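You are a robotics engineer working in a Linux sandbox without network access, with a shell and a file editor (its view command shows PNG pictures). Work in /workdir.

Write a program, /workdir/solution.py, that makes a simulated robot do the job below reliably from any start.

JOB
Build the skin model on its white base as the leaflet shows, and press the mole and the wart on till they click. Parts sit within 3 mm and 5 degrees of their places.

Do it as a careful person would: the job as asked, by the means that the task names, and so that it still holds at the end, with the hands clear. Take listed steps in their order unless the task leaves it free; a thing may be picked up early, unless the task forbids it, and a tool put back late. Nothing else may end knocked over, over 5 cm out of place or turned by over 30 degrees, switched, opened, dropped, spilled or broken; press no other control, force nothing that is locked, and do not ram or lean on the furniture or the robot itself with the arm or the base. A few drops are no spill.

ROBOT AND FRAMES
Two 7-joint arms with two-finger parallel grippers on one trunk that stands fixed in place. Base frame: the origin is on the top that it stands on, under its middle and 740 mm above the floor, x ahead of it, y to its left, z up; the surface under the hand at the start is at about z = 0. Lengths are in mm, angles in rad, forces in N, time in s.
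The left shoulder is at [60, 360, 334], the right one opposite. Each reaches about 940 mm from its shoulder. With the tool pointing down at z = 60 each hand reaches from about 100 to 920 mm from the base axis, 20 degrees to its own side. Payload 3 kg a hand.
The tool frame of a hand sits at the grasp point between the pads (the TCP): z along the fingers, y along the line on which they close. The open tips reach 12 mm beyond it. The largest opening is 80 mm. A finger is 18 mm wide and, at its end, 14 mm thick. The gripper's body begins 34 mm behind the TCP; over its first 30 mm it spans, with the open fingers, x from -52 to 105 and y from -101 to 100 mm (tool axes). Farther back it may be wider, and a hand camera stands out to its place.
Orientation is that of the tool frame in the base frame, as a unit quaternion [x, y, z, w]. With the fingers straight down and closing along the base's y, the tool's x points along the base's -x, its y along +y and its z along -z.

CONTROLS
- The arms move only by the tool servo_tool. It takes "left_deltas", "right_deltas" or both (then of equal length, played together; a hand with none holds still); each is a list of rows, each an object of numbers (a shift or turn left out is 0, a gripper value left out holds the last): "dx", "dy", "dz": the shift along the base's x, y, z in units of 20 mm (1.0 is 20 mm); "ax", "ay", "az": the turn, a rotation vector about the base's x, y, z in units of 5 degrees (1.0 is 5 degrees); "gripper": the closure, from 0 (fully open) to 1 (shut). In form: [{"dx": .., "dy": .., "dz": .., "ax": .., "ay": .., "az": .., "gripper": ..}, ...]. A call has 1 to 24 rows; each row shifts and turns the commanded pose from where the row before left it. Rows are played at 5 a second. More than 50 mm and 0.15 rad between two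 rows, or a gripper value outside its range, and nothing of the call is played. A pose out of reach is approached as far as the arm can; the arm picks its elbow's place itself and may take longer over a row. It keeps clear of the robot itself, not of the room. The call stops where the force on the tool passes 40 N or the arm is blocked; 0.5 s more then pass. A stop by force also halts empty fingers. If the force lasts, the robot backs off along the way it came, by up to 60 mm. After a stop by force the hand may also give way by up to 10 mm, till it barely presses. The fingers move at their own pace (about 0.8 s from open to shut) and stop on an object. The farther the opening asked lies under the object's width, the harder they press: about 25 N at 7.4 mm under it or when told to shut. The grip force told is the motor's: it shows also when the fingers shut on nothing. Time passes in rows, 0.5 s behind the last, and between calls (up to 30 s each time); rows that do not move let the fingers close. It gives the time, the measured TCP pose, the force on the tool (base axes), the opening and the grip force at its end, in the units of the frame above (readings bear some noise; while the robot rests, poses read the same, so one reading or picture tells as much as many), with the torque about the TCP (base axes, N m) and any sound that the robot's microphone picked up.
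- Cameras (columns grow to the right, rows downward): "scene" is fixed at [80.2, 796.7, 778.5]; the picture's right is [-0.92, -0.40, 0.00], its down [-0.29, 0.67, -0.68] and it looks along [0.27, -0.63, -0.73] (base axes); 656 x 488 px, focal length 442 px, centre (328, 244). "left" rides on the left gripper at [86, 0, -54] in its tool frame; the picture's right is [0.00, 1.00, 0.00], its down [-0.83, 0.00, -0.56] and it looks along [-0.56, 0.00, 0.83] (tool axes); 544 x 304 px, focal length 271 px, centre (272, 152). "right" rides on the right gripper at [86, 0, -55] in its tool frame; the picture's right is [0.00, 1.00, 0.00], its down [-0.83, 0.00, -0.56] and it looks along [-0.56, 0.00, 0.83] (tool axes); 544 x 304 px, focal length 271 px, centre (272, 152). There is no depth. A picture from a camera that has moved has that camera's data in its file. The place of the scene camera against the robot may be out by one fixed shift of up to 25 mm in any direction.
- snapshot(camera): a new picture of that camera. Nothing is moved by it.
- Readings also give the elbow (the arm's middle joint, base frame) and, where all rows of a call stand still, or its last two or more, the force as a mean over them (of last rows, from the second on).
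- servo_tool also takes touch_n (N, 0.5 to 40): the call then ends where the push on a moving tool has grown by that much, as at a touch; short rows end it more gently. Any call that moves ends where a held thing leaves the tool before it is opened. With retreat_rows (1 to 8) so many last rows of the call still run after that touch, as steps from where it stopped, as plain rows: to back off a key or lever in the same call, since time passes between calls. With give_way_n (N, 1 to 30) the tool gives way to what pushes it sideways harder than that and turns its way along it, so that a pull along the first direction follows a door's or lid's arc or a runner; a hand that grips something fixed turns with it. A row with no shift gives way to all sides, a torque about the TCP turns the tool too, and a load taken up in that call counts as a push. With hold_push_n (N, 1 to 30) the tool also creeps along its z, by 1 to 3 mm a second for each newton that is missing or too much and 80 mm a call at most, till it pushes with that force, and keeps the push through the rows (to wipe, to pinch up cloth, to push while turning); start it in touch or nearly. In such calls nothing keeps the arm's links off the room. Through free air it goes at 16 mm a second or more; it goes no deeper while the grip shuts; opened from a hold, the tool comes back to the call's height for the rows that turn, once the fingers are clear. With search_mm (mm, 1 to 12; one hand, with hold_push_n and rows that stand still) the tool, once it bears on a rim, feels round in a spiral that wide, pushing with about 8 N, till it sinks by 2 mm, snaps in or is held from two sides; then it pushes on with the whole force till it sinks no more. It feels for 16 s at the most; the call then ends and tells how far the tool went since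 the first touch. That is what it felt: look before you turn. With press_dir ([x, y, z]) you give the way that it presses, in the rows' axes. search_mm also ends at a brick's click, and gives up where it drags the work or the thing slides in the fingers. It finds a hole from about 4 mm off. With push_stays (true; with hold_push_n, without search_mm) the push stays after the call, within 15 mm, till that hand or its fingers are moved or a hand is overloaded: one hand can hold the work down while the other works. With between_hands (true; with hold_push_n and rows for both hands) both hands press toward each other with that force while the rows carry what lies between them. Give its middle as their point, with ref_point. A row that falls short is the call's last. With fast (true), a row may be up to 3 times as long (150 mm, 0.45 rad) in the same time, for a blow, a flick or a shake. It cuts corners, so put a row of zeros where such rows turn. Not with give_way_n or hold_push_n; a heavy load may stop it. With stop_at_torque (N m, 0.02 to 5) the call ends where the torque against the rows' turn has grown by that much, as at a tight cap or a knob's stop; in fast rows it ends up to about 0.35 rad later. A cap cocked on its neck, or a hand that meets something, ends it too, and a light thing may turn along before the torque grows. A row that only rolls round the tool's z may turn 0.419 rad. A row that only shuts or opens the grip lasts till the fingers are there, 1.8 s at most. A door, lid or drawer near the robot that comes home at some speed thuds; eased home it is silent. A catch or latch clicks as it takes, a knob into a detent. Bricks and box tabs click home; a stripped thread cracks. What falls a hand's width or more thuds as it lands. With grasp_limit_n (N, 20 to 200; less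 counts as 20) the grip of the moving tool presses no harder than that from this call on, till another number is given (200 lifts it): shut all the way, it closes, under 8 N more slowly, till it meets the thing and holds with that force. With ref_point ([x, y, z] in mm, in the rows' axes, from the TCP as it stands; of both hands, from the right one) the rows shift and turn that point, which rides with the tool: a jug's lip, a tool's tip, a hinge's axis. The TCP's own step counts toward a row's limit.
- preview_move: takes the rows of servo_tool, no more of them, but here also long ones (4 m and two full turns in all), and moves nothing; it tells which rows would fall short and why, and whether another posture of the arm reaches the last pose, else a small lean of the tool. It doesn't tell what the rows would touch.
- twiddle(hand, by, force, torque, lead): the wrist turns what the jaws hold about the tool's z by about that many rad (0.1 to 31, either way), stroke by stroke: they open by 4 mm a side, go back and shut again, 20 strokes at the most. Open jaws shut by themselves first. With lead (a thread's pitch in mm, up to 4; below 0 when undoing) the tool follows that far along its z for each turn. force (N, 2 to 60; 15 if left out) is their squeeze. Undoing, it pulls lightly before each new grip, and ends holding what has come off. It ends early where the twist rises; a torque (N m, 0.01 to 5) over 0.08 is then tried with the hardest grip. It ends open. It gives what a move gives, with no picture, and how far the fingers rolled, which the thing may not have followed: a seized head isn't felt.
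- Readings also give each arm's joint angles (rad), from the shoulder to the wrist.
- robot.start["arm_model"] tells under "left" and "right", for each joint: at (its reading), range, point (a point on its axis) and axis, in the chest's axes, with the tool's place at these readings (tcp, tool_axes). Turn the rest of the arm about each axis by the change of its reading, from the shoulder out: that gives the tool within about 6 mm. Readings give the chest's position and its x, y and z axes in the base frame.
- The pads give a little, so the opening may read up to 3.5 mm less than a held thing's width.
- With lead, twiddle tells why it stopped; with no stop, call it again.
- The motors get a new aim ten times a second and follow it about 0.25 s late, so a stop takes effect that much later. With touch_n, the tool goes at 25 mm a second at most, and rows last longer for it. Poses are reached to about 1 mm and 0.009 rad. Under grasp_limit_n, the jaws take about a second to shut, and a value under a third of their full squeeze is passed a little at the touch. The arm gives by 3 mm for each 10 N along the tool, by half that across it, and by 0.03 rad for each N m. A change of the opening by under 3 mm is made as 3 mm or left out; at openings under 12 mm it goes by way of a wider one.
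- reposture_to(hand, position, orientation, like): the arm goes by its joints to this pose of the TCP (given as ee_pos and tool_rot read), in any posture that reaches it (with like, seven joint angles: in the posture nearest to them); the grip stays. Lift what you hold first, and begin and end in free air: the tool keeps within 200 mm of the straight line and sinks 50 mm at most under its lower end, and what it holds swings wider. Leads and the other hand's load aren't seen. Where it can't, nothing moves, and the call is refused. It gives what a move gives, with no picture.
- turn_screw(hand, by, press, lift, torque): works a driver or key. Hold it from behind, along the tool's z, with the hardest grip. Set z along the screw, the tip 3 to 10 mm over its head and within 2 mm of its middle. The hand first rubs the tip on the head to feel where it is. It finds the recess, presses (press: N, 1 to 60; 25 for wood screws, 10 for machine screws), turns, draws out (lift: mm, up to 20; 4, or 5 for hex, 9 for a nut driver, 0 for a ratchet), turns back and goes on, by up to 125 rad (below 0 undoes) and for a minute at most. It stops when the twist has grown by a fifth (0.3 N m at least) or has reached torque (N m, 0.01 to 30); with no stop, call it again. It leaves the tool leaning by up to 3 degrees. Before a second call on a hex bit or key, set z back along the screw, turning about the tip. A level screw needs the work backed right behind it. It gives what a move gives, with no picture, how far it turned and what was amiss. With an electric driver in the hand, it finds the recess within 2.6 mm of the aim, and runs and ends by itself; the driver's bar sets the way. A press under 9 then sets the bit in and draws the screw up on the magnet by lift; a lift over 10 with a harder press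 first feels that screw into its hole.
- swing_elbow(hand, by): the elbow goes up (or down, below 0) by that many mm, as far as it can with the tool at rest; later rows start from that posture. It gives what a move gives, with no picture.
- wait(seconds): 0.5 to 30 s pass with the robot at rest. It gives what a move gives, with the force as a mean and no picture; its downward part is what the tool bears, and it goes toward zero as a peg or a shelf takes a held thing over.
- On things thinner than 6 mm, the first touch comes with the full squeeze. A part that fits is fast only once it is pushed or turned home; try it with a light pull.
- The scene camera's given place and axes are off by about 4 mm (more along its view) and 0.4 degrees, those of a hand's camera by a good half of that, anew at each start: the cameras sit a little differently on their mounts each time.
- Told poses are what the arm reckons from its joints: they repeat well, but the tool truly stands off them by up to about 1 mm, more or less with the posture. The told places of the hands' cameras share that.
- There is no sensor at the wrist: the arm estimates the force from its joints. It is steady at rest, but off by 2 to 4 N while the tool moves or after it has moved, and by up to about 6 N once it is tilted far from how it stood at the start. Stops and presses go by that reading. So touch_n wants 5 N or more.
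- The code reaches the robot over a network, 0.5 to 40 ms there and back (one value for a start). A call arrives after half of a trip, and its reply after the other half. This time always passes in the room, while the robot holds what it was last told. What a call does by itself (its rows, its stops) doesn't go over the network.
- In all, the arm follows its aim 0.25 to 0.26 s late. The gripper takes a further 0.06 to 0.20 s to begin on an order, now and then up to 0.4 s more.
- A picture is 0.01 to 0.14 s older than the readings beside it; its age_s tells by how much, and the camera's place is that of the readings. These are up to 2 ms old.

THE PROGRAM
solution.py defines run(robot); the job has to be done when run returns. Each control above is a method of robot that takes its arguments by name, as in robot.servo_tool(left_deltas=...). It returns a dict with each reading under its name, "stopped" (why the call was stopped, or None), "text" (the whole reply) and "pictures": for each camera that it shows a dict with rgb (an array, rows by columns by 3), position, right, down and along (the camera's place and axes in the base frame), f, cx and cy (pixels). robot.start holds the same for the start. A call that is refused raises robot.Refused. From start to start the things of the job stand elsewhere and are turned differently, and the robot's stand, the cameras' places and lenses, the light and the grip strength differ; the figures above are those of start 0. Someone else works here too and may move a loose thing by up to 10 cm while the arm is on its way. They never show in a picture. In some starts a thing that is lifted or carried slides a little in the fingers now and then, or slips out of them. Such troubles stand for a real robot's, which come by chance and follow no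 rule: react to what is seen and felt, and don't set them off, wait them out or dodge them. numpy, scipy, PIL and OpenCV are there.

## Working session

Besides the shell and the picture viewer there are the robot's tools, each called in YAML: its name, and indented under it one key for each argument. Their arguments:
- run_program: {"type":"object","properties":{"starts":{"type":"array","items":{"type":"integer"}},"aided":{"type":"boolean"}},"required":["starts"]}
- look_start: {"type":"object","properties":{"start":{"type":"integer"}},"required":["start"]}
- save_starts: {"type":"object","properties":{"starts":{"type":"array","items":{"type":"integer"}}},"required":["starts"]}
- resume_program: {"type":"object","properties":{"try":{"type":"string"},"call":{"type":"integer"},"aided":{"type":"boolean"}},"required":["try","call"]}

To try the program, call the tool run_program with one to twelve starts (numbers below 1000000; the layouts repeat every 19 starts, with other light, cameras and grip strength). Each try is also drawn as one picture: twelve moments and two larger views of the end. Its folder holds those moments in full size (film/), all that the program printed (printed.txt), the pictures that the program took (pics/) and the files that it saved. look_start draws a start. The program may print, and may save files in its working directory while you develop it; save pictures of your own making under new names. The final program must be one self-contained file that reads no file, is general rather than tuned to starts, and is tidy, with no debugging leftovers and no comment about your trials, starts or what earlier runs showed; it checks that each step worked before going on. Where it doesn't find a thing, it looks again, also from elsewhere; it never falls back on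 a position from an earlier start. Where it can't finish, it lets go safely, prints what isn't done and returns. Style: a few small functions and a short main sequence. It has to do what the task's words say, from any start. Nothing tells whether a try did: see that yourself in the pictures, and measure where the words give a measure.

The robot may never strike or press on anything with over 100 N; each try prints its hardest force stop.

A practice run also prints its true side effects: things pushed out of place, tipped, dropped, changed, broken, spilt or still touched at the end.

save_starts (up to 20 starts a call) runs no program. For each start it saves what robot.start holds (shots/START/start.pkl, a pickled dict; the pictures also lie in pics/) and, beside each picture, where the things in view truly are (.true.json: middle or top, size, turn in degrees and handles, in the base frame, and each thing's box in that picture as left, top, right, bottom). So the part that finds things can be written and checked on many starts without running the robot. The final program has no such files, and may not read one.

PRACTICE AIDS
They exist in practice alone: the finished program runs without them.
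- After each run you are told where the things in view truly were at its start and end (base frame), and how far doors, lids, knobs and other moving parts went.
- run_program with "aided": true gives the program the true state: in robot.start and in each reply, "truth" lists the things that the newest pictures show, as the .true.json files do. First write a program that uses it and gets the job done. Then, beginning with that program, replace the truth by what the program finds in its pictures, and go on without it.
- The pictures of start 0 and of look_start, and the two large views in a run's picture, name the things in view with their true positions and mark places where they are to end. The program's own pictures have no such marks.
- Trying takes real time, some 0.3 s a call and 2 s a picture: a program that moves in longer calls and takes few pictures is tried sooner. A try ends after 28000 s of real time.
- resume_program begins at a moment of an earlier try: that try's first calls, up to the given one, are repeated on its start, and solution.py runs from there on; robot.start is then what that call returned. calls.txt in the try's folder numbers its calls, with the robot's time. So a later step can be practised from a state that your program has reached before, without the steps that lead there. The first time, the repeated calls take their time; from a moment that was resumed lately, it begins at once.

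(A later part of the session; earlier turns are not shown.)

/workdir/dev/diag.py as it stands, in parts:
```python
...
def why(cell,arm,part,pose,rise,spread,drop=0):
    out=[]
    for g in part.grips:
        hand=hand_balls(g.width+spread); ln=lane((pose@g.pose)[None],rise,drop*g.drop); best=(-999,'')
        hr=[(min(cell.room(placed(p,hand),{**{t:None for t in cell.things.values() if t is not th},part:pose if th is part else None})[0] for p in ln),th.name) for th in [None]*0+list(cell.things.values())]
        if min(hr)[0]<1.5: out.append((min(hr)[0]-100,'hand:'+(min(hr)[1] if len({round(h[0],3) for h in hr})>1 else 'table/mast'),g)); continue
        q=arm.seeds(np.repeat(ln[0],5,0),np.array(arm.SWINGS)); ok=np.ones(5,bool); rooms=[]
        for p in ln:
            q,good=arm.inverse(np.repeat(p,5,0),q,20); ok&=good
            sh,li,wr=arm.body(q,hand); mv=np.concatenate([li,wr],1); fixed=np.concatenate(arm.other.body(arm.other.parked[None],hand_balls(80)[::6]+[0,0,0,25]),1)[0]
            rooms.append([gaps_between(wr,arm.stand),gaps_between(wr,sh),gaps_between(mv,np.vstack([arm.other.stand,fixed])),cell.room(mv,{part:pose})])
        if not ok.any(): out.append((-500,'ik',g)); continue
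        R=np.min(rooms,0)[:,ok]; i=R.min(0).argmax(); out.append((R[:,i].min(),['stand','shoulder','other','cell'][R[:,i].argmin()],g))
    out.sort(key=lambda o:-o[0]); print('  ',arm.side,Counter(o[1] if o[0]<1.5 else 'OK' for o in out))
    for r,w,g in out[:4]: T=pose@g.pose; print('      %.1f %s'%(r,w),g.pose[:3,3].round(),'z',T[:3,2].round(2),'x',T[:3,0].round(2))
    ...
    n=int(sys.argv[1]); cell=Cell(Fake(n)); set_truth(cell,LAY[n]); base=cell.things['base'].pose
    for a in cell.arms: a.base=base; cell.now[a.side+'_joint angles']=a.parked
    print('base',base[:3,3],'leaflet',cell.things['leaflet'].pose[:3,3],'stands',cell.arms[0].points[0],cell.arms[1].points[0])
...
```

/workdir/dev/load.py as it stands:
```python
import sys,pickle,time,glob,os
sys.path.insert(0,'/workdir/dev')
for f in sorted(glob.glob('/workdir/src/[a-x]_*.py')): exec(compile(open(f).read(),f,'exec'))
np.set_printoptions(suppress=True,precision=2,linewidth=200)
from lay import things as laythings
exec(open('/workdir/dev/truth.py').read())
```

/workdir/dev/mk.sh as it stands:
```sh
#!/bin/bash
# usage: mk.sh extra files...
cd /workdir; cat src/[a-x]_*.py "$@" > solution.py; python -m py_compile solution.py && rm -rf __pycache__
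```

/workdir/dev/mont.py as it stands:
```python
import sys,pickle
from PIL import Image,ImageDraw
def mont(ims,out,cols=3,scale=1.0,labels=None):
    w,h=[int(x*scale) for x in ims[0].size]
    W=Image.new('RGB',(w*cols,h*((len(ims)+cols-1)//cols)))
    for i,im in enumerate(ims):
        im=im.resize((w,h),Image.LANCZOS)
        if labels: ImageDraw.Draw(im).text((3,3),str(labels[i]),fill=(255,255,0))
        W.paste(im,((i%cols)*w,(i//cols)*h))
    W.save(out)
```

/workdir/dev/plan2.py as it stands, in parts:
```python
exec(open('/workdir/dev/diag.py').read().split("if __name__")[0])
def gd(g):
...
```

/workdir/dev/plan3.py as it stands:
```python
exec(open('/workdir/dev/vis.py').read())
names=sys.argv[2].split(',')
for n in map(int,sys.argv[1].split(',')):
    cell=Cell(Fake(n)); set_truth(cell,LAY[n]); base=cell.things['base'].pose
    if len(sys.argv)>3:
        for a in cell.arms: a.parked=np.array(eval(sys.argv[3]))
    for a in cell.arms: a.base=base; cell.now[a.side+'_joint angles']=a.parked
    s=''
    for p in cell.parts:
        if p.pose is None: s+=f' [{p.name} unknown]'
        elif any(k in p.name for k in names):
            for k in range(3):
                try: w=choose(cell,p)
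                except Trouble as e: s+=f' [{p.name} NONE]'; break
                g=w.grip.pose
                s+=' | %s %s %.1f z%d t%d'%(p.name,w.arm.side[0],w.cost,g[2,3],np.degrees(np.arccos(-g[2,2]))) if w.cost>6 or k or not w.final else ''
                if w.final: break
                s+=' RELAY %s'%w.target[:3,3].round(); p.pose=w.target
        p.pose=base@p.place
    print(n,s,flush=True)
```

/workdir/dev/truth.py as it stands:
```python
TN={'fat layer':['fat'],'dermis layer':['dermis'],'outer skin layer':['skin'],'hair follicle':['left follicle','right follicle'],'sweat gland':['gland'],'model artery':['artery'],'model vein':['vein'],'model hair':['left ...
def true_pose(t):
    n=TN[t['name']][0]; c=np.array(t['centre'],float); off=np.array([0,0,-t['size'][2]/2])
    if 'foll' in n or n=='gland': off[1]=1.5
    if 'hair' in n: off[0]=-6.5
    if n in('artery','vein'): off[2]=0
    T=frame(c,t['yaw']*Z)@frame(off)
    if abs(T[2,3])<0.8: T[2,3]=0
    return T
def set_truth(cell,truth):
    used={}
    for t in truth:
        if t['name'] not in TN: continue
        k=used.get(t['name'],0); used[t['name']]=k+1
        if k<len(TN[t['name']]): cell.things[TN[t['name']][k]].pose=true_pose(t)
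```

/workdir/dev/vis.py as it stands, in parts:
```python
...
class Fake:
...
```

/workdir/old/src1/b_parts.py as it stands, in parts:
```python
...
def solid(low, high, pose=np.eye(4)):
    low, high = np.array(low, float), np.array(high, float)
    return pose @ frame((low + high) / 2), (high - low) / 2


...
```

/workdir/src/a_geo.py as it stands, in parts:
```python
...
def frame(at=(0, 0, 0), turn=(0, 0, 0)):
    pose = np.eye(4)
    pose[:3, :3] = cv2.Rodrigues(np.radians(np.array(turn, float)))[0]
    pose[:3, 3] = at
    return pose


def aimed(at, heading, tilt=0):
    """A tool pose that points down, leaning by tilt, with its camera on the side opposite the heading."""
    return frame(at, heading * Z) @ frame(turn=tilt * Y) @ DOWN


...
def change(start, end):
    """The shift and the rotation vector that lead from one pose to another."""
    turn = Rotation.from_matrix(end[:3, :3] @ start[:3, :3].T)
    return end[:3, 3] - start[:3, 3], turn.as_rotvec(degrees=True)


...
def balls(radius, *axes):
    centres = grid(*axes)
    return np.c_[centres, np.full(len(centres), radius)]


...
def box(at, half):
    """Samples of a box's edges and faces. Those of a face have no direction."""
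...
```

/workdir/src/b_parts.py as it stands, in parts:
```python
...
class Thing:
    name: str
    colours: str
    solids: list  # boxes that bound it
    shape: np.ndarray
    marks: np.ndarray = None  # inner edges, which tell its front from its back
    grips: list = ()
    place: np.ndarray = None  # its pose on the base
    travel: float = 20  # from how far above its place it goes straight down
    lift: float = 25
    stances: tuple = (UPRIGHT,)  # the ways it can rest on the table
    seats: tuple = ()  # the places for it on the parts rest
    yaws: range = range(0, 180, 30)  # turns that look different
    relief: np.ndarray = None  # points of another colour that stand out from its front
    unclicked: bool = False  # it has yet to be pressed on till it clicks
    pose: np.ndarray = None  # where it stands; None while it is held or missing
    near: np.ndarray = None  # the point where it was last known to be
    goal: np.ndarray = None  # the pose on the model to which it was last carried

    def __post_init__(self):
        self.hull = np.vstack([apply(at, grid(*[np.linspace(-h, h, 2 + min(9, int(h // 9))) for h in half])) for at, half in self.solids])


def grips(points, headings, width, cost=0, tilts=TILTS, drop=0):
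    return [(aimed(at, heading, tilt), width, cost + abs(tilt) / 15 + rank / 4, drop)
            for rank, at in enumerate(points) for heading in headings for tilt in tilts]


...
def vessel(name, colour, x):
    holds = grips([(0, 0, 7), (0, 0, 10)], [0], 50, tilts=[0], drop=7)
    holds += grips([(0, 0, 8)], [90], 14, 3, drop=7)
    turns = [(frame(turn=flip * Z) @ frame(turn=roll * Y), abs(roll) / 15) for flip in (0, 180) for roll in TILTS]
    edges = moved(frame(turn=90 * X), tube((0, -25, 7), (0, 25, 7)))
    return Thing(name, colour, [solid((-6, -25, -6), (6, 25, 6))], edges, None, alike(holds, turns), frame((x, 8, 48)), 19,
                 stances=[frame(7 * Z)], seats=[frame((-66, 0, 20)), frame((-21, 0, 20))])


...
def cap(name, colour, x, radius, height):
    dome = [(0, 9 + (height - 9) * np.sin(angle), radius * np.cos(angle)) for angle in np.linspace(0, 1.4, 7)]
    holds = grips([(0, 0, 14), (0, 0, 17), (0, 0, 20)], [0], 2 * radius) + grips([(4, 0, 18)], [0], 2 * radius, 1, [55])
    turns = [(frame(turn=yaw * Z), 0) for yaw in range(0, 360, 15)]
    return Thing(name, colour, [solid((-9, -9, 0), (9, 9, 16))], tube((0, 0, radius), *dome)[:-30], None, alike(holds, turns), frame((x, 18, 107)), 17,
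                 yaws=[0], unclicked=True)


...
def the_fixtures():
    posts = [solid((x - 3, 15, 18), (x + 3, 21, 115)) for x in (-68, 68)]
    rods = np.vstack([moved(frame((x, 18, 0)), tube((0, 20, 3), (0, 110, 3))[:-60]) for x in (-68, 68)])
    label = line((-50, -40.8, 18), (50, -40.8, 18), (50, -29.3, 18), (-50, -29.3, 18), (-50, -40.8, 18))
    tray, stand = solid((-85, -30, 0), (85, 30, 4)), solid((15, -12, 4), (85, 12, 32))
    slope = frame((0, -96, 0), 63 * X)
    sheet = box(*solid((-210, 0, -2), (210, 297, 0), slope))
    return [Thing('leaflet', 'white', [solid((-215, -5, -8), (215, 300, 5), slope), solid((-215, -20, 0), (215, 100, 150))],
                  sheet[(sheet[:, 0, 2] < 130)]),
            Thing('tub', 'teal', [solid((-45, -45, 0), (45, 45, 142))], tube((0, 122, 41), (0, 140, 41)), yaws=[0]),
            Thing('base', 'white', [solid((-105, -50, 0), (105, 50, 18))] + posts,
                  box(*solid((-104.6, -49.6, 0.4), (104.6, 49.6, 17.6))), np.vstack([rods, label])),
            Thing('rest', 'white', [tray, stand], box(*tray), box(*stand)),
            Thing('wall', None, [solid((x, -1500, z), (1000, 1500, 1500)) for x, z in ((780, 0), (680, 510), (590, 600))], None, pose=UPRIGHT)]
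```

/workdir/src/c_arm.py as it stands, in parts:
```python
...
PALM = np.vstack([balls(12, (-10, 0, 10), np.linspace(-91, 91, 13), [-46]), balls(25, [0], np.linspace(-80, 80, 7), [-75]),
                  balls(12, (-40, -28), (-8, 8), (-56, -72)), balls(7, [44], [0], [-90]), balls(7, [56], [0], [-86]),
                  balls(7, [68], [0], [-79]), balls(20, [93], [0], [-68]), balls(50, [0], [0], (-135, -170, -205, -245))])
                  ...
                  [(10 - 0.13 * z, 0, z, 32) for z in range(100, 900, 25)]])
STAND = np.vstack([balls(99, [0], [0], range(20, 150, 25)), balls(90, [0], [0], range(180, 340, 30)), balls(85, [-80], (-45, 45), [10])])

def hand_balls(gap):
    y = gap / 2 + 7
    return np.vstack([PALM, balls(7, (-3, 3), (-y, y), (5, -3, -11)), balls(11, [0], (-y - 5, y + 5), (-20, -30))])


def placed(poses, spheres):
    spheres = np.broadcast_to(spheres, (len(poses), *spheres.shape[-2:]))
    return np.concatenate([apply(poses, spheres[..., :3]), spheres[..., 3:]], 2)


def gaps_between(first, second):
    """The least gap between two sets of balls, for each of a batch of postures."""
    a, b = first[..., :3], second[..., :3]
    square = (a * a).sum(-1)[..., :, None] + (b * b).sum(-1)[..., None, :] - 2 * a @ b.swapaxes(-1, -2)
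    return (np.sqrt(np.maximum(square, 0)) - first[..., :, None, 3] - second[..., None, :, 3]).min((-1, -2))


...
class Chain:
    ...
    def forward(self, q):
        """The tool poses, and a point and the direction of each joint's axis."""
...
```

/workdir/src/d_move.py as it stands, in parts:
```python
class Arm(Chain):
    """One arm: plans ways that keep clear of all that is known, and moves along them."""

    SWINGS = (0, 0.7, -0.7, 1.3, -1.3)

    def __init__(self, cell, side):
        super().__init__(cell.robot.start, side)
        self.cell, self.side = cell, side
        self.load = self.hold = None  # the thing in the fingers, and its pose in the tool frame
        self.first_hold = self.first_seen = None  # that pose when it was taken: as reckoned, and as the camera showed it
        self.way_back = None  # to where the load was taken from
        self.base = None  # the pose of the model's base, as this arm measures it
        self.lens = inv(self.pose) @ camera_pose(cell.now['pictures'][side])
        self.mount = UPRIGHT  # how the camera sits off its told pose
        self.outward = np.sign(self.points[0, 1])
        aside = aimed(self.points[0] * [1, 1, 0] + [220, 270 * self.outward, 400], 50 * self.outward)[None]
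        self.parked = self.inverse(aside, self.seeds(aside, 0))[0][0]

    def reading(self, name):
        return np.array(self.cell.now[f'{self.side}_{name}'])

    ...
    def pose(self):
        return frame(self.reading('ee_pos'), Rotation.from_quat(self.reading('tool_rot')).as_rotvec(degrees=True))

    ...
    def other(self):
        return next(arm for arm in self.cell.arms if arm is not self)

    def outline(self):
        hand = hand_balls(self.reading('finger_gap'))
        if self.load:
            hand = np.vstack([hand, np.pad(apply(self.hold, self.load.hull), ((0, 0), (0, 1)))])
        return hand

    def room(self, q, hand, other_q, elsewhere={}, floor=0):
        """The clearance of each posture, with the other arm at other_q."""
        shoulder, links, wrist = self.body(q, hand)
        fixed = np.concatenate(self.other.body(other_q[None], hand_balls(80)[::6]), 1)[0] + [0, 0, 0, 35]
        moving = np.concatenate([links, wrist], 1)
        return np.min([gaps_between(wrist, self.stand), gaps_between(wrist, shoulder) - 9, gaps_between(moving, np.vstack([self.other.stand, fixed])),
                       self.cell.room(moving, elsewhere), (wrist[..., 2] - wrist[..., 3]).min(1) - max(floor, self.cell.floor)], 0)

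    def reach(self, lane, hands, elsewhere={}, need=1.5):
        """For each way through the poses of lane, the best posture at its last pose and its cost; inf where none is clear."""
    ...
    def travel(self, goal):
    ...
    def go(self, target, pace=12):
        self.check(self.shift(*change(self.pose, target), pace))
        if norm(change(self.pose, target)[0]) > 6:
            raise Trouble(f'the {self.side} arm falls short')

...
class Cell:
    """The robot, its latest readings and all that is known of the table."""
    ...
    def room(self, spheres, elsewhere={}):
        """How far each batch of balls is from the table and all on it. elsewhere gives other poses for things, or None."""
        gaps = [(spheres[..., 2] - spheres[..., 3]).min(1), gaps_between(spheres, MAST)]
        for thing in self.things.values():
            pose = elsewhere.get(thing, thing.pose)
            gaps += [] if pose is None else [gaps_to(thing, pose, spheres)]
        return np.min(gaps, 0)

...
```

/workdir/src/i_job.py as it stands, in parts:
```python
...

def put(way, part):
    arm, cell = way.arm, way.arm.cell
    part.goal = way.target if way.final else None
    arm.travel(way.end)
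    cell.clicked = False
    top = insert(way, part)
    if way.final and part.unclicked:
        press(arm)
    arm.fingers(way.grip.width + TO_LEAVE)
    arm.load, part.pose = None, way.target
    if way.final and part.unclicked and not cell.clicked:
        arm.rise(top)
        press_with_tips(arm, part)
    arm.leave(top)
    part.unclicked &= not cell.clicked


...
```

```bash
cd /workdir && export OMP_NUM_THREADS=1 && python - <<'E'
p='dev/diag.py'; s=open(p).read()
s=s.replace("hand_balls(80)[::6]+[0,0,0,25]),1)[0]","hand_balls(80)[::6]),1)[0]+[0,0,0,35]").replace("gaps_between(wr,sh),","gaps_between(wr,sh)-9,")
s=s.replace("    for a in cell.arms: a.base=base;","""    if len(sys.argv)>3:
        for a in cell.arms: a.parked=np.array(eval(sys.argv[3]))
    for a in cell.arms: a.base=base;""")
open(p,'w').write(s)
E
for p in fat artery; do python dev/diag.py 16 $p "[0.2,-0.7,0,1.6,0,1.0,0]" | sed -n '/home/,$p'; done; ls runs/*start16* -d
```

```text
home
   left Counter({'hand:base': 190, 'ik': 58, 'OK': 2})
      2.6 cell [60.  0. 30.] z [-0.    0.71 -0.71] x [-0.    0.71  0.71]
      2.6 cell [60.  0. 26.] z [-0.    0.71 -0.71] x [-0.    0.71  0.71]
      -98.5 hand:base [ 8.  0. 26.] z [-0.   -0.21 -0.98] x [-0.   -0.98  0.21]
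      -98.5 hand:base [-8.  0. 26.] z [-0.    0.21 -0.98] x [-0.    0.98  0.21]
   right Counter({'hand:base': 190, 'other': 56, 'ik': 4})
      -5.7 other [ 8.  0. 26.] z [ 0.    0.39 -0.92] x [-0.   -0.92 -0.39]
      -7.6 other [ 8.  0. 30.] z [ 0.    0.39 -0.92] x [-0.   -0.92 -0.39]
      -13.9 other [20.  0. 26.] z [ 0.    0.21 -0.98] x [-0.   -0.98 -0.21]
      -14.4 other [-20.   0.  26.] z [-0.    0.41 -0.91] x [-0.    0.91  0.41]
home
   left Counter({'hand:base': 98, 'hand:fat': 48, 'ik': 10, 'stand': 4})
      -22.6 stand [ 0.  0. 10.] z [ 0.  0. -1.] x [-0.  1.  0.]
      -22.6 stand [0. 0. 7.] z [ 0.  0. -1.] x [-0.  1.  0.]
      -27.1 stand [-1.  0.  7.] z [ 0.   -0.21 -0.98] x [-0.    0.98 -0.21]
      -27.3 stand [-2.  0. 10.] z [ 0.   -0.21 -0.98] x [-0.    0.98 -0.21]
   right Counter({'hand:base': 98, 'hand:fat': 48, 'other': 14})
      -12.0 other [4. 0. 9.] z [-0.    0.41 -0.91] x [-0.    0.91  0.41]
      -12.5 other [ 4. -0.  9.] z [ 0.    0.39 -0.92] x [-0.   -0.92 -0.39]
      -12.7 other [3. 0. 6.] z [-0.    0.41 -0.91] x [-0.    0.91  0.41]
      -17.9 other [ 2.  0. 10.] z [-0.    0.21 -0.98] x [-0.    0.98  0.21]
runs/008_start16
runs/011_start16
runs/016_start16
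```

```bash
cd /workdir && export OMP_NUM_THREADS=1 && cat > dev/t8.py <<'E'
exec(open('/workdir/dev/vis.py').read())
cell=Cell(Fake(3))
R=[r for n in (3,11) for r in pickle.load(open(f'/workdir/runs/019_start{n}/rep.pkl','rb'))]
def body(arm,q):
    tool, points, axes = arm.forward(q)
    def along(start, way, steps, radius):
        centres = start[:, None] + way[:, None] * np.array(steps)[:, None]
        return np.concatenate([centres, np.full((*centres.shape[:2], 1), radius)], 2)
    shoulder, upper, elbow, wrist = points[:, 1:5].swapaxes(0, 1)
    P=dict(shp=along(shoulder,axes[:,1],(37,74),55),shm=along(shoulder,axes[:,1],(-74,-37,0),55),
      up=along(shoulder, upper - shoulder, (0.2,0.4,0.6,0.8, 1), 55), el=along(elbow, axes[:, 3], (-56, 0, 56), 55),
      fore=along(wrist,-axes[:,4],(150,200,260,320),55), bulge=along(wrist-80*axes[:,5],-axes[:,4],(0,40,80,120),50),
      w=along(wrist,axes[:,5],(-40,0),55), palm=placed(tool,hand_balls(80)[:-14]),cam=placed(tool,PALM[-5:-4]), j7=placed(tool,balls(48,[0],[0],(-135,-170,-205,-240))))
    return P
rows=[]
for r in R:
    arm=cell.arms[r['side']=='right']; A=body(arm,np.linspace(r['q0'],r['q1'] if not r['ok'] else r['got'],8)); B=body(arm.other,r['oq'][None])
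    B['st']=(balls(58,[0],[0],range(140,334,24))+[*arm.other.points[0,:2],0,0])[None]
    g={a+'-'+b:float(gaps_between(A[a],B[b][0]).min()) for a in A for b in B}; k=min(g,key=g.get)
    own={a+'-'+b:float(gaps_between(A[a],A[b]).min()) for a in('bulge','w','palm','cam','j7') for b in('shp','shm')}; k2=min(own,key=own.get)
    rows.append((g[k],r['side'],r['ok'],k,own[k2],k2,'short' in r.get('prev','')))
for x in sorted(rows)[:70]: print('%.0f %s %s %s'%(x[0],x[1][0],'ok' if x[2] else 'REF'+'S'*x[6],x[3]),end=' | ')
print(); print([('%.0f'%x[4],x[2],x[5]) for x in sorted(rows,key=lambda x:x[4])[:14]]); print([x for x in rows if not x[2] and x[0]>70])
E
python dev/t8.py
```

```text
-46 l ok fore-palm | -29 l ok bulge-shp | -28 l ok fore-palm | -27 l ok bulge-shp | -26 l REFS bulge-shp | -21 l ok bulge-shp | -20 l REFS fore-st | -19 l REF bulge-shp | -13 l ok fore-palm | -6 l ok fore-st | -6 l ok fore-st | -5 l ok bulge-shp | -5 l ok bulge-shp | -4 l ok bulge-shp | -3 l ok fore-palm | -1 l ok fore-shp | -1 l ok fore-shp | 2 l ok bulge-shp | 3 l ok bulge-shp | 3 l ok bulge-shp | 4 l REF bulge-shp | 6 l REF bulge-shp | 7 l ok bulge-shp | 7 l ok bulge-shp | 8 l ok bulge-shp | 8 l ok fore-st | 8 l ok fore-st | 9 l ok fore-palm | 9 l ok bulge-shp | 9 l ok bulge-shp | 9 l ok bulge-shp | 9 l ok fore-palm | 10 l ok fore-palm | 10 l ok bulge-shp | 11 l ok bulge-shp | 11 l ok bulge-shp | 14 l ok bulge-shp | 14 l ok bulge-shp | 15 l ok bulge-shp | 18 r REFS palm-shm | 21 l ok fore-palm | 21 l ok fore-palm | 21 r REF palm-shm | 21 l ok bulge-shp | 22 l ok bulge-shp | 22 l ok bulge-shp | 22 l ok bulge-shp | 25 l ok palm-shp | 25 l ok palm-shp | 25 r ok palm-shm | 25 r ok palm-shm | 25 l ok fore-shp | 26 r REFS palm-shm | 26 l ok bulge-shp | 27 l ok bulge-shp | 28 l ok bulge-shp | 28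 l ok fore-palm | 28 l ok bulge-shp | 29 l ok fore-st | 29 l ok fore-st | 29 r ok palm-shm | 29 r ok palm-shm | 30 r ok palm-shm | 30 r ok palm-shm | 30 r ok palm-shm | 30 r ok palm-shm | 33 r ok palm-shm | 33 r ok palm-shm | 33 l ok fore-palm | 34 r ok palm-shm | 
[('23', True, 'bulge-shp'), ('23', True, 'bulge-shp'), ('30', True, 'palm-shp'), ('30', True, 'palm-shp'), ('35', True, 'palm-shm'), ('35', True, 'palm-shm'), ('41', True, 'bulge-shm'), ('41', True, 'bulge-shm'), ('45', True, 'palm-shp'), ('45', True, 'palm-shp'), ('46', True, 'palm-shm'), ('46', True, 'palm-shm'), ('46', True, 'palm-shm'), ('46', True, 'palm-shm')]
[(404.7197516119742, 'right', False, 'palm-shm', 51.4258649711841, 'w-shm', False), (75.14513056565087, 'right', False, 'w-shm', 480.8559499878472, 'bulge-shm', False), (256.61505115740783, 'right', False, 'palm-shm', 53.73361194270956, 'palm-shm', False), (78.86435615936315, 'right', False, 'w-shm', 493.53583925979785, 'bulge-shm', False), (78.12830653612019, 'right', False, 'w-shm', 497.2607724941836, 'bulge-shp', False), (73.02198424162086, 'right', False, 'w-shm', 418.81426730212456, 'bulge-shm', False)]
```

```bash
cd /workdir && export OMP_NUM_THREADS=1 && python - <<'E'
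p='dev/t8.py'; s=open(p).read()
s=s.replace("    P=dict(","    axes[:,4]*=np.sign(((wrist-elbow)*axes[:,4]).sum(1))[:,None]; axes[:,5]*=SG\n    P=dict(").replace("cell=Cell(Fake(3))","cell=Cell(Fake(3)); SG=int(sys.argv[1])")
s=s.replace("sorted(rows)[:70]","sorted(rows)[:60]")
open(p,'w').write(s)
E
python dev/t8.py 1;  python dev/t8.py -1
```

```text
18 r REFS palm-shm | 21 r REF palm-shm | 22 l REFS palm-shp | 22 l REF palm-shp | 25 l ok palm-shp | 25 l ok palm-shp | 25 r ok palm-shm | 25 r ok palm-shm | 25 l REFS palm-shp | 25 l ok palm-shp | 25 l ok palm-shp | 26 r REFS palm-shm | 26 l ok bulge-shp | 26 l ok bulge-shp | 29 r ok palm-shm | 29 r ok palm-shm | 29 l ok palm-shp | 29 l ok palm-shp | 29 l ok palm-shp | 29 l ok palm-shp | 30 r ok palm-shm | 30 r ok palm-shm | 30 r ok palm-shm | 30 r ok palm-shm | 31 l ok bulge-shp | 31 l ok bulge-shp | 31 l REF bulge-shp | 33 r ok palm-shm | 33 r ok palm-shm | 33 l ok palm-shp | 33 l ok palm-shp | 34 r ok palm-shm | 34 r ok palm-shm | 34 l REF bulge-shp | 35 l ok palm-shp | 35 l ok palm-shp | 36 l ok bulge-shp | 36 l ok bulge-shp | 37 l ok bulge-shp | 37 l ok bulge-shp | 37 l ok palm-shp | 37 l ok palm-shp | 38 l ok palm-shp | 39 l ok palm-shp | 39 l ok palm-shp | 39 l ok palm-shp | 39 r ok palm-shm | 39 r ok palm-shm | 39 l ok bulge-shp | 39 l ok bulge-shp | 40 r ok palm-shm | 40 r ok palm-shm | 40 l ok bulge-shp | 40 l ok bulge-shp | 40 r ok palm-shm | 41 l ok bulge-shp | 41 l ok bulge-shp | 41 l ok bulge-shp | 41 l ok bulge-shp | 42 r ok palm-bulge | 
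[('23', True, 'bulge-shp'), ('23', True, 'bulge-shp'), ('28', True, 'bulge-shp'), ('28', True, 'bulge-shp'), ('31', True, 'bulge-shp'), ('31', True, 'bulge-shp'), ('33', True, 'bulge-shp'), ('33', True, 'bulge-shp'), ('35', True, 'palm-shm'), ('35', True, 'palm-shm'), ('41', True, 'bulge-shm'), ('41', True, 'bulge-shm'), ('45', True, 'palm-shp'), ('45', True, 'palm-shp')]
[(404.7197516119742, 'right', False, 'palm-shm', 51.4258649711841, 'w-shm', False), (75.14513056565087, 'right', False, 'w-shm', 480.8559499878472, 'bulge-shm', False), (256.61505115740783, 'right', False, 'palm-shm', 53.73361194270956, 'palm-shm', False), (78.86435615936315, 'right', False, 'w-shm', 493.53583925979785, 'bulge-shm', False), (78.12830653612019, 'right', False, 'w-shm', 497.2607724941836, 'bulge-shp', False), (73.02198424162086, 'right', False, 'w-shm', 418.81426730212456, 'bulge-shm', False)]
-2 r REFS bulge-shm | -2 r REF bulge-shm | 3 r REF bulge-shm | 6 r REF bulge-shm | 9 r REF bulge-shm | 13 r REF bulge-shm | 14 r REF bulge-shm | 14 r REF bulge-shm | 15 r REF bulge-shm | 16 r REF bulge-shm | 16 r REF bulge-shm | 18 r REFS palm-shm | 22 r REF bulge-shm | 22 l REFS palm-shp | 22 l REF palm-shp | 23 r REF bulge-shm | 24 r REF bulge-shm | 25 l ok palm-shp | 25 l ok palm-shp | 25 r ok palm-shm | 25 r ok palm-shm | 25 l REFS palm-shp | 25 l ok palm-shp | 25 l ok palm-shp | 26 r REFS palm-shm | 29 r ok palm-shm | 29 r ok palm-shm | 29 l ok palm-shp | 29 l ok palm-shp | 29 l ok palm-shp | 29 l ok palm-shp | 30 r ok palm-shm | 30 r ok palm-shm | 30 r ok bulge-shm | 30 r ok palm-shm | 30 r ok palm-shm | 31 l ok palm-bulge | 33 r ok palm-shm | 33 r ok palm-shm | 33 l ok palm-shp | 33 l ok palm-shp | 33 r ok bulge-shm | 33 r ok bulge-shm | 34 r ok palm-shm | 34 r ok palm-shm | 35 l ok palm-shp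 | 35 l ok palm-shp | 35 r ok bulge-shm | 37 r ok bulge-shm | 37 l ok palm-shp | 37 l ok palm-shp | 37 l ok palm-shp | 38 l REF palm-shp | 38 l ok palm-shp | 39 l ok palm-shp | 39 l ok palm-shp | 39 l ok palm-shp | 39 r ok palm-shm | 39 r ok palm-shm | 40 r ok palm-shm | 
[('-24', True, 'bulge-shm'), ('-24', True, 'bulge-shm'), ('-21', False, 'bulge-shm'), ('-21', True, 'bulge-shm'), ('-21', True, 'bulge-shm'), ('-20', True, 'bulge-shp'), ('-20', True, 'bulge-shp'), ('-9', False, 'bulge-shm'), ('-7', True, 'bulge-shm'), ('-7', True, 'bulge-shm'), ('-7', True, 'bulge-shm'), ('-7', True, 'bulge-shm'), ('-6', True, 'bulge-shm'), ('-6', True, 'bulge-shm')]
[(404.7197516119742, 'right', False, 'palm-shm', -9.497362270148855, 'bulge-shm', False), (256.61505115740783, 'right', False, 'palm-shm', -21.41047019359806, 'bulge-shm', False)]
```

```bash
cd /workdir && export OMP_NUM_THREADS=1 && python - <<'E'
p='src/c_arm.py'; s=open(p).read()
old=s[s.index("        shoulder, upper, elbow, wrist = points"):]
new='''        shoulder, upper, elbow, wrist = points[:, 1:5].swapaxes(0, 1)
        links = [along(shoulder, upper - shoulder, (0.4, 0.7, 1), 66), along(elbow, axes[:, 3], (-50, 0, 50), 66),
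                 along(elbow, wrist - elbow, (0.2, 0.4, 0.6), 72), along(wrist + 80 * axes[:, 5], elbow - wrist, (0.12, 0.24, 0.36), 50)]
        return (along(shoulder, axes[:, 1], (-74, -25, 25, 74), 55), np.concatenate(links, 1),
                np.concatenate([along(wrist, axes[:, 5], (0, 38, 76), 55), placed(tool, hand)], 1))
'''
s=s.replace(old,new)
s=s.replace("balls(90, [0], [0], range(180, 340, 30))","balls(84, [0], [0], range(180, 340, 30))")
open(p,'w').write(s)
p='src/d_move.py'; s=open(p).read()
s=s.replace("[0] + [0, 0, 0, 35]","[0] + [0, 0, 0, 25]").replace("gaps_between(wrist, shoulder) - 9","gaps_between(wrist, shoulder) - 22")
old=s[s.index("        aside = aimed("):s.index("    def reading")]
s=s.replace(old,"\n")
s=s.replace("    SWINGS = (0, 0.7, -0.7, 1.3, -1.3)\n","    SWINGS = (0, 0.7, -0.7, 1.3, -1.3)\n    parked = np.array([0.3, -0.7, 0, 1.6, 0, 1, 0])  # folded over its own shoulder, whose narrow side faces the table\n")
open(p,'w').write(s)
p='dev/diag.py'; s=open(p).read()
s=s.replace("[0,0,0,35]","[0,0,0,25]").replace("-9,","-22,")
open(p,'w').write(s)
E
cat > dev/t8.py <<'E'
exec(open('/workdir/dev/vis.py').read())
cell=Cell(Fake(3))
R=[r for n in (3,11) for r in pickle.load(open(f'/workdir/runs/019_start{n}/rep.pkl','rb'))]
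rows=[(round(cell.arms[r['side']=='right'].room(np.linspace(r['q0'],r['q1'],8),hand_balls(80),r['oq']).min()),r['ok']) for r in R]
print(sorted(g for g,o in rows if not o)); print(sorted(g for g,o in rows if o)[:80])
for a in cell.arms: T,P,_=a.forward(a.parked[None]); print(T[0],P[0])
E
python dev/t8.py; for p in fat artery; do python dev/diag.py 16 $p | sed -n '/home/,$p'; done
```

```text
[-29, -26, -25, -23, -19, -17, -14, -14, -14, -13, -12, -11, -10, -7, -6, -4, -3, -3, -3, 0, 1, 13, 34]
[-21, -20, -19, -19, -19, -18, -18, -17, -9, -9, -8, -7, -7, -6, -6, -6, -6, -6, -6, -6, -5, -5, -4, -1, 0, 0, 0, 0, 0, 0, 0, 1, 1, 1, 1, 2, 2, 3, 3, 4, 4, 4, 4, 4, 4, 4, 5, 5, 5, 5, 5, 5, 5, 5, 6, 6, 6, 6, 6, 7, 7, 7, 8, 8, 8, 8, 8, 9, 9, 9, 9, 10, 10, 10, 10, 11, 11, 11, 11, 11]
[[ -0.31   0.3    0.9  378.56]
 [  0.1    0.96  -0.28 261.33]
 [ -0.95   0.    -0.32 948.57]
 [  0.     0.     0.     1.  ]] [[  60.1   359.9   334.  ]
 [  60.1   359.9   334.  ]
 [-134.39  420.05  575.69]
 [ -74.09  401.4   628.86]
 [ 164.27  327.69  932.15]
 [ 164.27  327.69  932.15]
 [ 288.14  289.3   980.84]]
[[  -0.31   -0.3     0.9   378.65]
 [  -0.1     0.96    0.28 -261.56]
 [  -0.95    0.     -0.32  948.52]
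 [   0.      0.      0.      1.  ]] [[  60.1  -360.1   334.  ]
 [  60.1  -360.1   334.  ]
 [-134.4  -420.23  575.74]
 [ -74.1  -401.63  628.88]
 [ 164.29 -327.86  932.17]
 [ 164.29 -327.86  932.17]
 [ 288.25 -289.52  980.88]]
home
   left Counter({'hand:base': 190, 'ik': 58, 'OK': 2})
      2.6 cell [60.  0. 30.] z [-0.    0.71 -0.71] x [-0.    0.71  0.71]
      2.6 cell [60.  0. 26.] z [-0.    0.71 -0.71] x [-0.    0.71  0.71]
      -98.5 hand:base [ 8.  0. 26.] z [-0.   -0.21 -0.98] x [-0.   -0.98  0.21]
      -98.5 hand:base [-8.  0. 26.] z [-0.    0.21 -0.98] x [-0.    0.98  0.21]
   right Counter({'hand:base': 190, 'other': 50, 'OK': 6, 'ik': 4})
      4.0 cell [20.  0. 26.] z [ 0.    0.21 -0.98] x [-0.   -0.98 -0.21]
      4.0 cell [20.  0. 30.] z [ 0.    0.21 -0.98] x [-0.   -0.98 -0.21]
      4.0 cell [36.  0. 26.] z [ 0.  0. -1.] x [-0. -1.  0.]
      4.0 cell [36.  0. 30.] z [ 0.  0. -1.] x [-0. -1.  0.]
home
   left Counter({'hand:base': 98, 'hand:fat': 48, 'ik': 10, 'stand': 4})
      -22.6 stand [ 0.  0. 10.] z [ 0.  0. -1.] x [-0.  1.  0.]
      -22.6 stand [0. 0. 7.] z [ 0.  0. -1.] x [-0.  1.  0.]
      -27.1 stand [-1.  0.  7.] z [ 0.   -0.21 -0.98] x [-0.    0.98 -0.21]
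      -27.3 stand [-2.  0. 10.] z [ 0.   -0.21 -0.98] x [-0.    0.98 -0.21]
   right Counter({'hand:base': 98, 'hand:fat': 48, 'other': 14})
      -12.0 other [4. 0. 9.] z [-0.    0.41 -0.91] x [-0.    0.91  0.41]
      -12.5 other [ 4. -0.  9.] z [ 0.    0.39 -0.92] x [-0.   -0.92 -0.39]
      -12.7 other [3. 0. 6.] z [-0.    0.41 -0.91] x [-0.    0.91  0.41]
      -17.9 other [ 2.  0. 10.] z [-0.    0.21 -0.98] x [-0.    0.98  0.21]
```

```bash
cd /workdir && export OMP_NUM_THREADS=1 && sed -i 's/grips(\[(0, 0, 8)\], \[90\], 14, 3, drop=7)/grips([(0, 0, 8)], [90], 14, 3, drop=10)/' src/b_parts.py; python dev/diag.py 16 artery; cat > dev/x_prev.py <<'E'

import pickle,re
def run(robot):
    cell=Cell(robot); set_truth(cell,robot.start['truth']); cell.floor=120
    for arm in cell.arms:
        x, y, z = arm.pose[:3, 3]
        arm.go(aimed((min(x, 440), y, max(z, 310)), 0), 30)
    arm=cell.arms[1]; c=arm.other.points[0]*[1,1,0]
    T=aimed((330,150,250),90)[None]; q,cost=arm.reach([T],arm.outline()); arm.travel(q[0])
    def row(sh,tu): return dict(zip(('dx','dy','dz','ax','ay','az'),(np.r_[np.divide(sh,20),np.divide(tu,5)]).tolist()))
    for ang in (0,-25,-50,-90):
      for z in (15,60,110):
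        d=frame(turn=ang*Z)[:3,0]; T0=aimed(c+240*d+z*Z,ang+90)
        rows=[row(*change(arm.pose,T0))]+[row(-4*d,(0,0,0))]*23
        t=robot.preview_move(right_deltas=rows)['text']; m=re.search(r'[Rr]ow (\d+)',t)
        if m:
            r=240-4*(int(m[1])-1); P=aimed(c+r*d+z*Z,ang+90)[None]
            print(ang,z,r,'mine %.0f'%gaps_between(placed(P,hand_balls(80)),arm.other.stand)[0],t[m.start():m.start()+70])
        else: print(ang,z,t[:100])
E
bash dev/mk.sh dev/truth.py dev/x_prev.py
```

```text
base [226. 300.   0.] leaflet [621. 297.   0.] stands [ 59.9 360.1 334. ] [  59.9 -359.9  334. ]
at [330.  65.  20.] [ 0.07 -1.    0.  ]
   left Counter({'hand:left hair': 49, 'OK': 40, 'hand:table/mast': 22, 'hand:rest': 15, 'ik': 14, 'hand:wart': 13, 'hand:vein': 6, 'cell': 1})
      9.0 cell [1. 0. 7.] z [-0.01  0.21 -0.98] x [-0.07  0.98  0.21]
      9.0 cell [3. 0. 6.] z [-0.03  0.41 -0.91] x [-0.06  0.91  0.41]
      9.0 cell [-3.  0.  6.] z [ 0.03 -0.39 -0.92] x [-0.06  0.92 -0.39]
      9.0 cell [-3.  0.  6.] z [ 0.03 -0.41 -0.91] x [ 0.06 -0.91  0.41]
   right Counter({'OK': 53, 'hand:left hair': 49, 'hand:table/mast': 22, 'hand:rest': 15, 'hand:wart': 13, 'hand:vein': 6, 'cell': 2})
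      9.0 cell [-3.  0.  6.] z [ 0.03 -0.41 -0.91] x [ 0.06 -0.91  0.41]
      9.0 cell [-4.  0.  9.] z [ 0.03 -0.39 -0.92] x [-0.06  0.92 -0.39]
      9.0 cell [1. 0. 7.] z [-0.01  0.21 -0.98] x [-0.07  0.98  0.21]
      9.0 cell [-1.  0.  7.] z [ 0.01 -0.21 -0.98] x [-0.07  0.98 -0.21]
home
   left Counter({'hand:base': 101, 'hand:fat': 43, 'ik': 12, 'stand': 4})
      -22.6 stand [ 0.  0. 10.] z [ 0.  0. -1.] x [-0.  1.  0.]
      -22.6 stand [0. 0. 7.] z [ 0.  0. -1.] x [-0.  1.  0.]
      -27.1 stand [-1.  0.  7.] z [ 0.   -0.21 -0.98] x [-0.    0.98 -0.21]
      -27.3 stand [-2.  0. 10.] z [ 0.   -0.21 -0.98] x [-0.    0.98 -0.21]
   right Counter({'hand:base': 101, 'hand:fat': 43, 'other': 16})
      -12.0 other [4. 0. 9.] z [-0.    0.41 -0.91] x [-0.    0.91  0.41]
      -12.5 other [ 4. -0.  9.] z [ 0.    0.39 -0.92] x [-0.   -0.92 -0.39]
      -12.7 other [3. 0. 6.] z [-0.    0.41 -0.91] x [-0.    0.91  0.41]
      -17.9 other [ 2.  0. 10.] z [-0.    0.21 -0.98] x [-0.    0.98  0.21]
```

run_program:
  starts: [3]
  aided: true

```text
start 3: the program ran to its end; ended at 11 s after 17 calls; force stops 0; side effects: none; picture: runs/020_start3/film.png
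truly, at the start (base frame, mm): fat layer middle [243.0, 261.0, 15.0], turned 1.0 degrees; dermis layer middle [480.0, -462.0, 22.0], turned -33.0 degrees; outer skin layer middle [420.0, 257.0, 7.0], turned -83.0 degrees; hair follicle middle [409.0, -281.0, 17.0], turned 113.0 degrees; hair follicle middle [385.0, 553.0, 17.0], turned 145.0 degrees; sweat gland middle [365.0, 370.0, 17.0], turned -13.0 degrees; model artery middle [482.0, -221.0, 20.0], turned -92.0 degrees; model vein middle [481.0, -266.0, 20.0], turned -92.0 degrees; model hair middle [485.0, -319.0, 56.0], turned -32.0 degrees; model hair middle [483.0, -363.0, 56.0], turned -32.0 degrees; model mole middle [354.0, 234.0, 8.0], turned -73.0 degrees; model wart middle [423.0, -86.0, 8.0], turned 145.0 degrees; leaflet middle [657.0, -11.0, 133.0], turned -92.0 degrees; model parts rest middle [480.0, -287.0, 16.0], turned -92.0 degrees; model wipes tub middle [749.0, -550.0, 70.0], turned -102.0 degrees; skin model base middle [276.0, 50.0, 58.0], turned -90.0 degrees
truly, at the end (base frame, mm): fat layer middle [243.0, 261.0, 15.0], turned 1.0 degrees; dermis layer middle [480.0, -462.0, 22.0], turned -33.0 degrees; outer skin layer middle [420.0, 257.0, 7.0], turned -83.0 degrees; hair follicle middle [385.0, 553.0, 17.0], turned 145.0 degrees; sweat gland middle [365.0, 370.0, 17.0], turned -13.0 degrees; model artery middle [482.0, -221.0, 20.0], turned -92.0 degrees; model vein middle [481.0, -266.0, 20.0], turned -92.0 degrees; model hair middle [485.0, -319.0, 56.0], turned -32.0 degrees; model hair middle [483.0, -363.0, 56.0], turned -32.0 degrees; model mole middle [354.0, 234.0, 8.0], turned -73.0 degrees; skin model base middle [276.0, 50.0, 58.0], turned -90.0 degrees; leaflet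 middle [657.0, -11.0, 133.0], turned -92.0 degrees
0 15 200 mine -4 row 11, 12, 13, 14, 15, 16, 17, 18, 19, 20, 21, 22, 23, 24 (row 11: th
0 60 200 mine -4 row 11, 12, 13, 14, 15, 16, 17, 18, 19, 20, 21, 22, 23, 24 (row 11: th
0 110 196 mine -5 row 12, 13, 14, 15, 16, 17, 18, 19, 20, 21, 22, 23, 24 (row 12: the ar
-25 15 204 mine 0 row 10, 11, 12, 13, 14, 15, 16, 17, 18, 19, 20, 21, 22, 23, 24 (row 10
-25 60 204 mine 0 row 10, 11, 12, 13, 14, 15, 16, 17, 18, 19, 20, 21, 22, 23, 24 (row 10
-25 110 196 mine -5 row 12, 13, 14, 15, 16, 17, 18, 19, 20, 21, 22, 23, 24 (row 12: the ar
-50 15 204 mine 0 row 10, 11, 12, 13, 14, 15, 16, 17, 18, 19, 20, 21, 22, 23, 24 (row 10
-50 60 204 mine 0 row 10, 11, 12, 13, 14, 15, 16, 17, 18, 19, 20, 21, 22, 23, 24 (row 10
-50 110 200 mine -1 row 11, 12, 13, 14, 15, 16, 17, 18, 19, 20, 21, 22, 23, 24 (row 11: th
-90 15 240 mine 36 row 1, 2, 3, 4, 5, 6, 7, 8, 9, 10, 11, 12, 13, 14, 15, 16, 17, 18, 19,
-90 60 240 mine 36 row 1, 2, 3, 11, 12, 13, 14, 15, 16, 17, 18, 19, 20, 21, 22, 23, 24 (r
-90 110 196 mine -5 row 12, 13, 14, 15, 16, 17, 18, 19, 20, 21, 22, 23, 24 (row 12: the ar
```

```bash
cd /workdir && export OMP_NUM_THREADS=1 && python - <<'E'
p='src/b_parts.py'; s=open(p).read()
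s=s.replace("grips([(0, 0, 8)], [90], 14, 3, drop=10)","grips([(0, y, 9) for y in (0, 10, -10, 19, -19)], [90], 14, 3, drop=8)")
s=s.replace("    slope = frame((0, -96","    cradles = [solid((-85, y - 3, 4), (-2, y + 3, 20)) for y in (-19, 19)]\n    slope = frame((0, -96")
s=s.replace("[tray, stand], box(*tray)","[tray, stand] + cradles, box(*tray)")
open(p,'w').write(s)
E
(timeout 560 python dev/plan3.py 0,1,2,3,4,5,6,7,8,9,10 a,e,i > /tmp/p1.txt &  timeout 560 python dev/plan3.py 11,12,13,14,15,16,17,18 a,e,i > /tmp/p2.txt; wait); cat /tmp/p1.txt /tmp/p2.txt
```

```text
0  | gland l 7.8 z22 t45 RELAY [400. 150.  -0.] | gland r 2.8 z38 t0 | right follicle l 8.5 z38 t24 | skin l 6.8 z20 t35 | mole l 7.4 z20 t45
1  | dermis r 6.6 z42 t0 | right follicle l 7.8 z38 t22
2  | mole l 6.0 z20 t35
3 
4 
5 
6  | fat r 7.8 z26 t24 RELAY [450.   0.  -0.] | fat r 3.2 z26 t0
7  | dermis r 7.6 z42 t35 RELAY [350. 100.  -0.] | dermis l 3.8 z34 t0 | skin l 6.2 z20 t11 | right hair r 7.1 z77 t11
8 
9  | artery r 8.2 z9 t22 | vein r 7.3 z9 t24 | dermis r 6.8 z42 t35 RELAY [400. -50.  -0.] | dermis l 3.8 z34 t0 | skin l 6.1 z20 t11 | left hair r 7.1 z77 t11 | right hair r 8.1 z48 t54
10  | right hair r 7.5 z77 t11 | wart r 8.3 z18 t54
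11  | left follicle r 5.3 z22 t0 RELAY [ 550. -300.   -0.] | left follicle r 2.9 z38 t0 | wart l 6.3 z20 t32
12  | skin l 6.3 z17 t11
13  | left follicle l 6.3 z38 t24
14  | dermis r 12.1 z34 t45 RELAY [ 350. -350.   -0.] | dermis l 3.9 z34 t0
15  | fat l 7.8 z26 t24
16  | fat l 5.5 z26 t0 RELAY [550. -50.  -0.] | fat r 4.7 z26 t11 | artery l 10.5 z10 t0 RELAY [500.   0.   6.] | artery r 10.6 z9 t24 | dermis r 8.8 z42 t11 | left follicle l 6.4 z22 t0 RELAY [450.   0.  -0.] | left follicle r 4.4 z38 t11 | gland l 5.4 z35 t24 RELAY [450. 250.  -0.] | gland r 3.6 z38 t0 | right follicle l 6.4 z35 t24 RELAY [450. 250.  -0.] | right follicle r 3.3 z38 t0 | skin l 9.2 z20 t35 RELAY [400. 350.  -0.] | skin r 5.4 z20 t11 | left hair r 7.7 z48 t45 | mole l 6.7 z20 t35
17  | fat l 8.2 z26 t24 | gland l 7.0 z38 t45 | skin l 6.3 z20 t24 RELAY [450.  50.  -0.] | skin r 3.4 z20 t0
18  | fat l 5.9 z30 t35 RELAY [450. 150.  -0.] | fat r 2.9 z26 t0 | left follicle l 6.7 z38 t24 | gland l 8.2 z38 t45
```

```bash
cd /workdir && export OMP_NUM_THREADS=1 && python - <<'E'
p='src/b_parts.py'; s=open(p).read()
s=s.replace("    unclicked: bool = False  # it has yet to be pressed on till it clicks","    clicks: bool = False  # it has to be pressed on till it clicks").replace("unclicked=True","clicks=True")
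open(p,'w').write(s)
p='src/i_job.py'; s=open(p).read()
s=s.replace("    part.unclicked &= not cell.clicked\n","").replace("unclicked","clicks")
s=s.replace("""            put(way, part)
        except Trouble as trouble:""","""            put(way, part)
            if way.final and part.clicks and cell.clicked:
                return
        except Trouble as trouble:""")
open(p,'w').write(s)
E
bash dev/mk.sh dev/truth.py dev/z_dbg.py
```

```text
(no output)
```

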